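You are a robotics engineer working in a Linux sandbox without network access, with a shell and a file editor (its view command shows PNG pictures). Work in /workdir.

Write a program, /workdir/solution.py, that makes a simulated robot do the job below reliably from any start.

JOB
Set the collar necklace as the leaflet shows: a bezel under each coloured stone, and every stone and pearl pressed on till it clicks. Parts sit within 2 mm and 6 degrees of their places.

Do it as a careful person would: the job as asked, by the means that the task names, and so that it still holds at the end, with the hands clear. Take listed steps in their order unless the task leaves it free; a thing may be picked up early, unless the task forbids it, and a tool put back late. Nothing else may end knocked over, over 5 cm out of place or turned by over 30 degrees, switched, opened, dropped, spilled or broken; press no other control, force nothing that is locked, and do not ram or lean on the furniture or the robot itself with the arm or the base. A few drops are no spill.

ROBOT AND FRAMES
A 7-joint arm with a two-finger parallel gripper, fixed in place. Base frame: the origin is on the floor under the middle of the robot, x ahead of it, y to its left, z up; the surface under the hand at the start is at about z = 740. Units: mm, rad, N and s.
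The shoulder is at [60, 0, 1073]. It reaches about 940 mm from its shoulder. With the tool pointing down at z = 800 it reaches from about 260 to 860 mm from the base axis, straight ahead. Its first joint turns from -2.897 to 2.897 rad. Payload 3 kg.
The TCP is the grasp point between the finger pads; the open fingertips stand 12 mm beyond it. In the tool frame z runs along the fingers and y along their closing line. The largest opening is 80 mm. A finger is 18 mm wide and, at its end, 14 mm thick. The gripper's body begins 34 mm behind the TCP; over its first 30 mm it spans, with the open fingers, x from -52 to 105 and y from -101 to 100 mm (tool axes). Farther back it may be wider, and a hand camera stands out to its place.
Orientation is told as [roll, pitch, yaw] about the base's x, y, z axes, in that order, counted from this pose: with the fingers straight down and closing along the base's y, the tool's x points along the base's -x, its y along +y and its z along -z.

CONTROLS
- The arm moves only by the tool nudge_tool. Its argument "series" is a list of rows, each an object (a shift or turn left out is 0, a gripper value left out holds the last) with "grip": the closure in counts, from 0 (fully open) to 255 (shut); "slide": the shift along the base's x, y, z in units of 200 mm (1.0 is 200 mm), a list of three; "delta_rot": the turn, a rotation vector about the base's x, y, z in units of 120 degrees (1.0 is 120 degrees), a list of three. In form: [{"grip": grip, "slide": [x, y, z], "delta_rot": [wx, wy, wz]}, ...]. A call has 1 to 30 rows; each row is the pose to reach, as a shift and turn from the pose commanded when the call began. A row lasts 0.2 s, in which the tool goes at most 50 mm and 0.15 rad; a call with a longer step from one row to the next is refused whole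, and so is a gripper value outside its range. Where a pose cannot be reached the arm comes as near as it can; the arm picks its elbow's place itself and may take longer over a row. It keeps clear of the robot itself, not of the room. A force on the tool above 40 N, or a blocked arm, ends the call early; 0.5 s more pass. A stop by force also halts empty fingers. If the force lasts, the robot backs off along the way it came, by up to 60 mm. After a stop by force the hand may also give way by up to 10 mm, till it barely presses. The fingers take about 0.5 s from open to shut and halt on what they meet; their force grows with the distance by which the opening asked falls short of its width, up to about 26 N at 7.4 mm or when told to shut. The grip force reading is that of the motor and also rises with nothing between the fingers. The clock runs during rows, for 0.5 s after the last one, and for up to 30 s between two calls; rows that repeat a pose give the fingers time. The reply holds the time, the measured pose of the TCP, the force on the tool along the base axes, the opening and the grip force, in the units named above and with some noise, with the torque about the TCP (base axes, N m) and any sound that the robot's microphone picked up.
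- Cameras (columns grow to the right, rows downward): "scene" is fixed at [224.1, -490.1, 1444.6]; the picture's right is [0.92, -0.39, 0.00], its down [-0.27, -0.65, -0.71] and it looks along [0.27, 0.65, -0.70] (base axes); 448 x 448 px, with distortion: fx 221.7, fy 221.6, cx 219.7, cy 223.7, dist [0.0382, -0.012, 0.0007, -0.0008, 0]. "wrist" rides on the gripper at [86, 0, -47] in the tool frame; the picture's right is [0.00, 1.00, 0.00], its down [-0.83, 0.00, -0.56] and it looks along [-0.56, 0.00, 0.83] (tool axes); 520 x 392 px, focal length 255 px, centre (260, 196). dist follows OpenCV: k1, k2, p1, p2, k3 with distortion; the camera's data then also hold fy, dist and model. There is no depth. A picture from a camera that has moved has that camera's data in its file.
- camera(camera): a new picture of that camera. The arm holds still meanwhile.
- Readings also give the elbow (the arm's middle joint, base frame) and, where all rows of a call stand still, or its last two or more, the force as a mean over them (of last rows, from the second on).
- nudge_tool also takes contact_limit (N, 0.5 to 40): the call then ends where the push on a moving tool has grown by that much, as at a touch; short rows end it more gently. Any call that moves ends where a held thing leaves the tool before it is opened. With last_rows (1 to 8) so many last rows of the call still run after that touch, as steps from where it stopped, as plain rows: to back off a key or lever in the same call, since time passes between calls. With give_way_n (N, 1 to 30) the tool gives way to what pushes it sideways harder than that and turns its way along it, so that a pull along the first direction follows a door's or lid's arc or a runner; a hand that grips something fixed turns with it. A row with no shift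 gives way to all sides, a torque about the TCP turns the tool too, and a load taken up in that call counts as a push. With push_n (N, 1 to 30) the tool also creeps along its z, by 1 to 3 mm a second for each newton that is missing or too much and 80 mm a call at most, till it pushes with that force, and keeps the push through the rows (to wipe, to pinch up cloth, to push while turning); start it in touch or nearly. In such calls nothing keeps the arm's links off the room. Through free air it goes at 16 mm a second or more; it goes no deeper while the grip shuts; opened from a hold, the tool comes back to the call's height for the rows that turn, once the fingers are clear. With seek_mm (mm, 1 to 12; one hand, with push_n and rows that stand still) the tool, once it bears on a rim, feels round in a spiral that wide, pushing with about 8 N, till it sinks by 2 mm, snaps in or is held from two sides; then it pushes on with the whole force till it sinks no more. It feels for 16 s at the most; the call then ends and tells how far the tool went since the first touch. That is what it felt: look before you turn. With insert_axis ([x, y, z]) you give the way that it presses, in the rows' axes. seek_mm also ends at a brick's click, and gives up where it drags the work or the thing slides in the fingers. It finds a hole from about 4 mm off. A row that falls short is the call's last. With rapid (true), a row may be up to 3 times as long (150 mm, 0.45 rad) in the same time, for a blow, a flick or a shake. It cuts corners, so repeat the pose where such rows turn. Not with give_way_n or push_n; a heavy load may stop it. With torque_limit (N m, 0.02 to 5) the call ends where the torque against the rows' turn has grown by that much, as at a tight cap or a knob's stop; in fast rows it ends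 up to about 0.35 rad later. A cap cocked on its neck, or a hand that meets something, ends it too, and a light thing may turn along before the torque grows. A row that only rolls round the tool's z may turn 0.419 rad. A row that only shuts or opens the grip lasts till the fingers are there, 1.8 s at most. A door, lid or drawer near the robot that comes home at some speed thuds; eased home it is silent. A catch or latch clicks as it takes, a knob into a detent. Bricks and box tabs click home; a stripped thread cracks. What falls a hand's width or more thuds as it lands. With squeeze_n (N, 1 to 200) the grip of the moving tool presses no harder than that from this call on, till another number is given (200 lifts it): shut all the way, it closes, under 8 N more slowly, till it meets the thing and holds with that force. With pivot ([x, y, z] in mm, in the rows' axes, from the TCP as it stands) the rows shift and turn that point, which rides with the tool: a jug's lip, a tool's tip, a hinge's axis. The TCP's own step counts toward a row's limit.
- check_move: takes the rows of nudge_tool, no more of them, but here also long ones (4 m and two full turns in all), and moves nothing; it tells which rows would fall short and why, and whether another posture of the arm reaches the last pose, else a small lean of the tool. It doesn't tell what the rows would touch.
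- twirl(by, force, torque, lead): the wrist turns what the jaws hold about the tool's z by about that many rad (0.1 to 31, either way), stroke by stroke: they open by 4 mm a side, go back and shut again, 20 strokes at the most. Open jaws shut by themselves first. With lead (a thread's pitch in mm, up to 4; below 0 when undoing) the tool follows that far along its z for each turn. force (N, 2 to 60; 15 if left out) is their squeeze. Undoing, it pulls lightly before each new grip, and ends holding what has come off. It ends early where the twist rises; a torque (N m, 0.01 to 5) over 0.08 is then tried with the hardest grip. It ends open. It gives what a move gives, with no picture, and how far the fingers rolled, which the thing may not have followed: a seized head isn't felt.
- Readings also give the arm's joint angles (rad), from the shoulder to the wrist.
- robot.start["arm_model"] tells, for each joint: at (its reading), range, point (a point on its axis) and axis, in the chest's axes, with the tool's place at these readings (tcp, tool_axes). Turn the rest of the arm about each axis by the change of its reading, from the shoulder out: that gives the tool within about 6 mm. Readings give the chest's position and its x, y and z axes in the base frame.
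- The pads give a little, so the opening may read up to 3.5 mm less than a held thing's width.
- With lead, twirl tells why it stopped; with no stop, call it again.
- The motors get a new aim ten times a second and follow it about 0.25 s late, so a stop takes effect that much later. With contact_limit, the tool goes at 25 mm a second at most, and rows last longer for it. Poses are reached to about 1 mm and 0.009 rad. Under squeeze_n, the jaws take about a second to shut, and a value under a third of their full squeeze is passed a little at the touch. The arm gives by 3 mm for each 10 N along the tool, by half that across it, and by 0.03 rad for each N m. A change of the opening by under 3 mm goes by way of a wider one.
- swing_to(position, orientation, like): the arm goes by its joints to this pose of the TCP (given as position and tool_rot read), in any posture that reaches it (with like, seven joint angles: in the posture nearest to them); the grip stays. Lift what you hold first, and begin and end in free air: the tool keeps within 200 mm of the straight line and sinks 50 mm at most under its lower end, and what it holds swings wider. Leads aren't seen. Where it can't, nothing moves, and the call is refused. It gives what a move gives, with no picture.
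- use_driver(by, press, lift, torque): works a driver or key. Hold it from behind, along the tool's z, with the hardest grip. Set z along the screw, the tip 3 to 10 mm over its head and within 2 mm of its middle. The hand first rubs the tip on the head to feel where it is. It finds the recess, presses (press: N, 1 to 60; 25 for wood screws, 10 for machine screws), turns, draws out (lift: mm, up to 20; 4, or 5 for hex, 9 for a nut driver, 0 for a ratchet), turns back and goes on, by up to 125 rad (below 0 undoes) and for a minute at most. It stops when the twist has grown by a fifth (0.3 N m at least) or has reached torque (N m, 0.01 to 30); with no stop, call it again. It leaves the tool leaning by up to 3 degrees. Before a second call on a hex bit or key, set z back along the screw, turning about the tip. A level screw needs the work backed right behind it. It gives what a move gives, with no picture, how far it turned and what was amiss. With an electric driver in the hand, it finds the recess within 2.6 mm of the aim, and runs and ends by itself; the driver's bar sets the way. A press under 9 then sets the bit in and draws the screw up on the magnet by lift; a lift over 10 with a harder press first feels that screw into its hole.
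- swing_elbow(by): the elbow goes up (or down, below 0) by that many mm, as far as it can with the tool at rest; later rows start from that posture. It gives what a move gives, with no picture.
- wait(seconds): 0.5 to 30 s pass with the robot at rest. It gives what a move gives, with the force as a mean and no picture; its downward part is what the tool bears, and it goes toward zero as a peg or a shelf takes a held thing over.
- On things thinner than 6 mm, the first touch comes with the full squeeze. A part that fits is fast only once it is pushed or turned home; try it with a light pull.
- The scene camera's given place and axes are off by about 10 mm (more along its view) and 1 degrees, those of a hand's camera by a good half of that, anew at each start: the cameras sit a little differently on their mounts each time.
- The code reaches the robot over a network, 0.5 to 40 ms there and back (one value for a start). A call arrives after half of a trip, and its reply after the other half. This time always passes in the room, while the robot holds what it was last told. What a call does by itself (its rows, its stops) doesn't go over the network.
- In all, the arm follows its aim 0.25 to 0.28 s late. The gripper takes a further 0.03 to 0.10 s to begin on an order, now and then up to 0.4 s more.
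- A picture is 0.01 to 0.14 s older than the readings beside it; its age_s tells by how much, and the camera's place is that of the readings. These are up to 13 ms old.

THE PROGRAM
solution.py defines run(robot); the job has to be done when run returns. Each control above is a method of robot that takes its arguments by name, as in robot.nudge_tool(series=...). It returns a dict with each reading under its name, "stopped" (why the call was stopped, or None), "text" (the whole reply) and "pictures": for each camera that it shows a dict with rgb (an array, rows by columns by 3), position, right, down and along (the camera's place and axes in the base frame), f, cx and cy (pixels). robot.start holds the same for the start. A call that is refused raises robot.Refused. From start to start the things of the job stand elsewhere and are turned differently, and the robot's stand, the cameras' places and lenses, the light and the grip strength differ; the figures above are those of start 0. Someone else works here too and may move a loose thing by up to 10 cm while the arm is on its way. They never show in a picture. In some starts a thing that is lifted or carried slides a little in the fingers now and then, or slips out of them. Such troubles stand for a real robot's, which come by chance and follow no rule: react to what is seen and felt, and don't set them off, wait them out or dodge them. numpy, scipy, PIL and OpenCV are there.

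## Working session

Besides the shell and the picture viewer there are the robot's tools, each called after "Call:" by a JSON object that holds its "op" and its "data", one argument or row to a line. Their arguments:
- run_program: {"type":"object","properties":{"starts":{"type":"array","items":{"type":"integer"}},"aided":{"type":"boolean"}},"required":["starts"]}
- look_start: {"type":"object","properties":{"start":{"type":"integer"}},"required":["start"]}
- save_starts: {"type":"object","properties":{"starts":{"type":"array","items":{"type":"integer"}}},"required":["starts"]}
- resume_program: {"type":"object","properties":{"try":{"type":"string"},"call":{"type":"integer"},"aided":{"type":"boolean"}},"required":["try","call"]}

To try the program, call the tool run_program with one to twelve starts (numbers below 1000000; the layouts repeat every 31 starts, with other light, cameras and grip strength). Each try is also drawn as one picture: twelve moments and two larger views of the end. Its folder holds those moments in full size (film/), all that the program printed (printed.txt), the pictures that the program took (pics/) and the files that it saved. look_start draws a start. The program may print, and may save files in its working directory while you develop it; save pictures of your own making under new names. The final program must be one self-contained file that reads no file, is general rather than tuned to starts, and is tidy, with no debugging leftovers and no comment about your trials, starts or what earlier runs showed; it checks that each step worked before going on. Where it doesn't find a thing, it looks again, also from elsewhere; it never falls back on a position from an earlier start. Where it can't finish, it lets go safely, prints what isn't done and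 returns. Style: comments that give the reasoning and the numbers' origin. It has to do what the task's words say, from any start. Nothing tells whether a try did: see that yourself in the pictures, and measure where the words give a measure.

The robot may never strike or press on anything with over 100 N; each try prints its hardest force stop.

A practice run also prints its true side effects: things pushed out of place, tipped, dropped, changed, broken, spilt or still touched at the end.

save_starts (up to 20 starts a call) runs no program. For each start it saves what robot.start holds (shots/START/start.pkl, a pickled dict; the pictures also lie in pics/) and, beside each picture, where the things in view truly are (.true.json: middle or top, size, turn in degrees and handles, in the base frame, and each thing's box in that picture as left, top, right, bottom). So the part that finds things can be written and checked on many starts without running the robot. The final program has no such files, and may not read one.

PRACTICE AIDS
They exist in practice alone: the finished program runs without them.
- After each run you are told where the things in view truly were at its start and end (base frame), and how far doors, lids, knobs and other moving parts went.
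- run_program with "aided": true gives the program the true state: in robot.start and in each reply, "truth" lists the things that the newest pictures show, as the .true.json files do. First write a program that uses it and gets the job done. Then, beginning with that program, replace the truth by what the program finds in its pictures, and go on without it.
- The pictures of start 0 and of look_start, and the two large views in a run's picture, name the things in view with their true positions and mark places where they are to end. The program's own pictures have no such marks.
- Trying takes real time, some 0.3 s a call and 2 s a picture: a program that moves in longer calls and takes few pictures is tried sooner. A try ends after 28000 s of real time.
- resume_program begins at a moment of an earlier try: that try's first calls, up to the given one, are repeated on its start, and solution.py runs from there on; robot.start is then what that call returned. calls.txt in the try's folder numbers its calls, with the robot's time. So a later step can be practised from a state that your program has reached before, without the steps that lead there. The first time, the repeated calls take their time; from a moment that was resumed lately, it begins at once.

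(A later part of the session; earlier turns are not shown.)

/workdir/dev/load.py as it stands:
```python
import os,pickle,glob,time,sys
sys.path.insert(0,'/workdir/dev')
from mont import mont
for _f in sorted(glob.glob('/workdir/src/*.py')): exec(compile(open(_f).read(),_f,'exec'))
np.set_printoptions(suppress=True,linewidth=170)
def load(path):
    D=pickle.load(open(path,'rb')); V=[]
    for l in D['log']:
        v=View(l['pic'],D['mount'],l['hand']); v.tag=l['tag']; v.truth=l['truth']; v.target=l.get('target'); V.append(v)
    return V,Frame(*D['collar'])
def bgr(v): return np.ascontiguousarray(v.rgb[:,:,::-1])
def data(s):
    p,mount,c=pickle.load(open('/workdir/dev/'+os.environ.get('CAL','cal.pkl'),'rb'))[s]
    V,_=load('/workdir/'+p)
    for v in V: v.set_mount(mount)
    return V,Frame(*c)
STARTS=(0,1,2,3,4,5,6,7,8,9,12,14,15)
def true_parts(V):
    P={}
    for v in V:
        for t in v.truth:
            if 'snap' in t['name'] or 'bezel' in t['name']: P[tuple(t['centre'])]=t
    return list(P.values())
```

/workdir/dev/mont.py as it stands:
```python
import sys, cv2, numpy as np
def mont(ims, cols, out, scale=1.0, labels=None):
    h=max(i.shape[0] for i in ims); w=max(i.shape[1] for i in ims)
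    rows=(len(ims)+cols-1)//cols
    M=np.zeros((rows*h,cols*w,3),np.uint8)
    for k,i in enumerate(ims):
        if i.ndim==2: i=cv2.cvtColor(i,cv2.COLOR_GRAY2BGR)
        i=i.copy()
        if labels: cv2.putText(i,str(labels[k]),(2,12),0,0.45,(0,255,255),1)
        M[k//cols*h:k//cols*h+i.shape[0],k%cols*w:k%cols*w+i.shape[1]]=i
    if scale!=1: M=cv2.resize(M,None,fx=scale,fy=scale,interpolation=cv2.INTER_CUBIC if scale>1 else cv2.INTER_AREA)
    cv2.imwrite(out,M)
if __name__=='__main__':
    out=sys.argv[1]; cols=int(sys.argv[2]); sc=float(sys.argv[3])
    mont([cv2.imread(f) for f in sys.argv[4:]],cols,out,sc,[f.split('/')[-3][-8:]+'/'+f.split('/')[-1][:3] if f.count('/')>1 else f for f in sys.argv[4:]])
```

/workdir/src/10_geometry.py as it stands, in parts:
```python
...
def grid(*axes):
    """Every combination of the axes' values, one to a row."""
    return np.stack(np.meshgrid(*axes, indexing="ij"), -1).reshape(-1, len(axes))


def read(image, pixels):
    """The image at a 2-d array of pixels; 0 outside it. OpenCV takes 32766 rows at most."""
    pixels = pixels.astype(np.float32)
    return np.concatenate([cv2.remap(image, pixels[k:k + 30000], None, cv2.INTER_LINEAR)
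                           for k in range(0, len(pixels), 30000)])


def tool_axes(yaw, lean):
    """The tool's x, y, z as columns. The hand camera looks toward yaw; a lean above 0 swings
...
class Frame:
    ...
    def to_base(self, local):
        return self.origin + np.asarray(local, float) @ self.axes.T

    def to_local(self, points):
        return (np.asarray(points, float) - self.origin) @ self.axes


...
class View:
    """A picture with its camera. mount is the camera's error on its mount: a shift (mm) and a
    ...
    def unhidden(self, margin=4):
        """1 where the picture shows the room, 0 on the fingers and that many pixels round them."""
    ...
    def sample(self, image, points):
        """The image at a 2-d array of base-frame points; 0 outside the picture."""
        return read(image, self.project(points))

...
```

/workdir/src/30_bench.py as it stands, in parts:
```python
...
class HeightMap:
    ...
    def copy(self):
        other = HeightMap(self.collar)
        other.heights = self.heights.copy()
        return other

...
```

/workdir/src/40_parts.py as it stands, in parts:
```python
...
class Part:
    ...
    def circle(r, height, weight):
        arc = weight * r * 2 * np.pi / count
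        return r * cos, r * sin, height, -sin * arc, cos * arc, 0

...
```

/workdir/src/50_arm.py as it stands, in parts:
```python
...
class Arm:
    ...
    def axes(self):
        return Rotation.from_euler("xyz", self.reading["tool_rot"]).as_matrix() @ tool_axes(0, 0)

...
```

View /workdir/view/a.png

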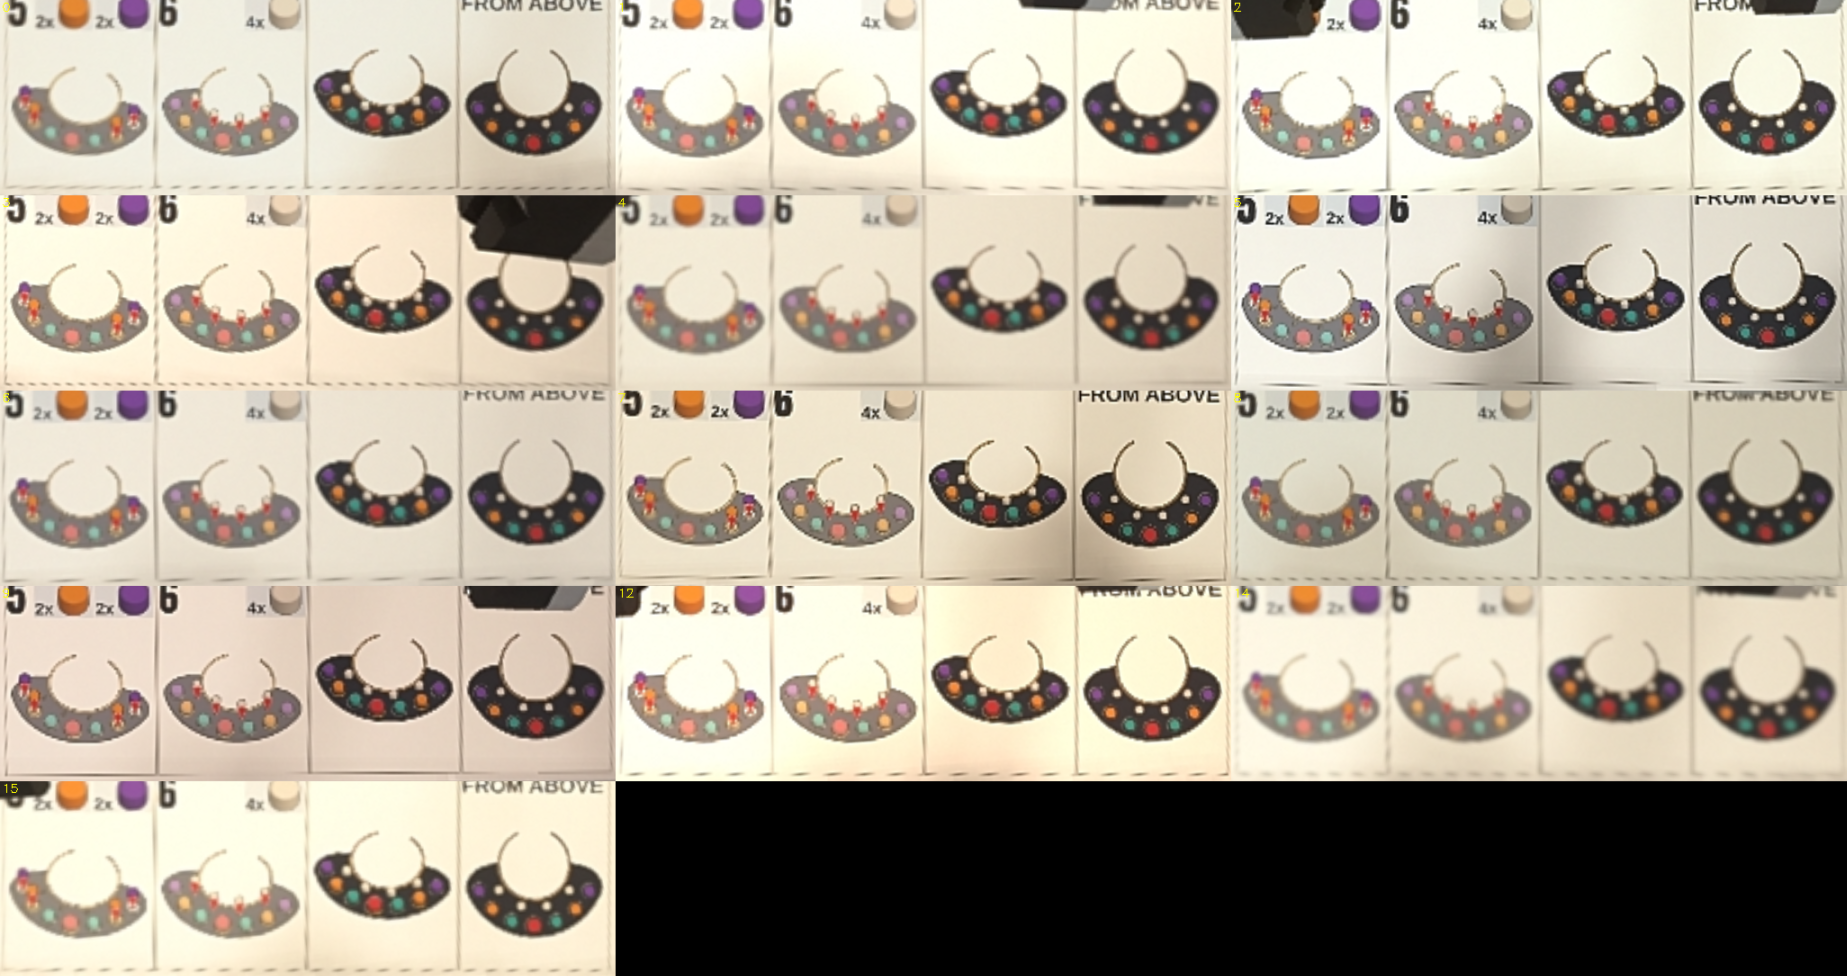

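```bash
cd /workdir; cat > /tmp/a.py <<'E'
exec(open('dev/load.py').read())
ims=[]; m=np.load('dev/x0.npy')[:6]
for f in sorted(glob.glob('runs/006_start0/shot_*.pkl')):
    D=pickle.load(open(f,'rb')); r=D['reading']
    v=View(D['pictures']['wrist'],m,(np.array(r['position']),Rotation.from_euler("xyz", r["tool_rot"]).as_matrix() @ tool_axes(0, 0),r['grip_width']))
    im=bgr(v).copy(); im=np.clip(im*1.6,0,255).astype(np.uint8); cs,_=cv2.findContours((v.room<.5).astype(np.uint8),cv2.RETR_LIST,cv2.CHAIN_APPROX_NONE); cv2.drawContours(im,cs,-1,(0,255,0),1)
    ims.append(np.ascontiguousarray(im[190:350,170:350]))
mont(ims,7,'view/a.png',1.45,range(30))
E
python3 /tmp/a.py
```

```text
(no output)
```

View /workdir/view/a.png

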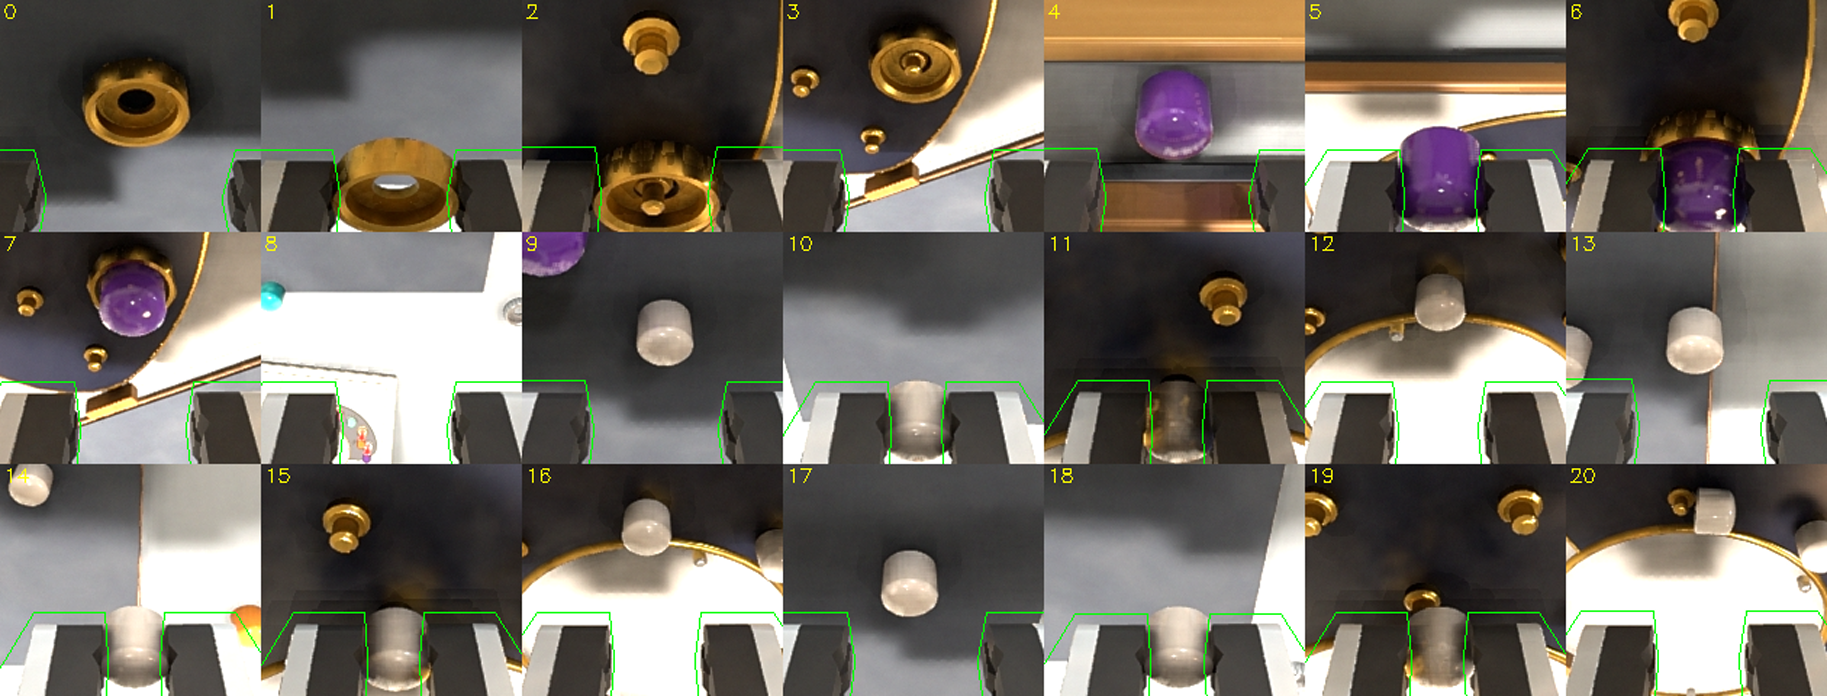

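```bash
cd /workdir; cat > /tmp/a.py <<'E'
exec(open('dev/load.py').read())
ims=[]
for s in STARTS:
    V,C=data(s); us=np.arange(520,-320,-3.); vs_=np.arange(900,-900,-3.)
    P=C.to_base(grid(us,vs_,[0])).reshape(len(us),len(vs_),3)
    out=np.zeros(P.shape,np.float32); W=np.zeros(P.shape[:2],np.float32)
    for v in V:
        if v.tag in('survey','high'):
            w=v.sample(v.unhidden(25),P)*(150/np.linalg.norm(P-v.eye,axis=-1))**8*(((P-v.eye)@v.axes[:,2])>50); out+=v.sample(bgr(v),P)*w[...,None]; W+=w
    im=(out/(W[...,None]+1e-12)).astype(np.uint8)
    for vv in (-630,-500,500,630): cv2.line(im,(int((900-vv)/3),0),(int((900-vv)/3),12),(0,255,0))
    cv2.line(im,(0,int(720/3)),(20,int(720/3)),(0,255,0))
    for t in true_parts(V):
        l=C.to_local(t['centre']); cv2.circle(im,(int((900-l[1])/3),int((520-l[0])/3)),7,(255,0,255),1)
    ims.append(im)
mont(ims,3,'view/a.png',1,STARTS)
E
python3 /tmp/a.py
```

```text
(no output)
```

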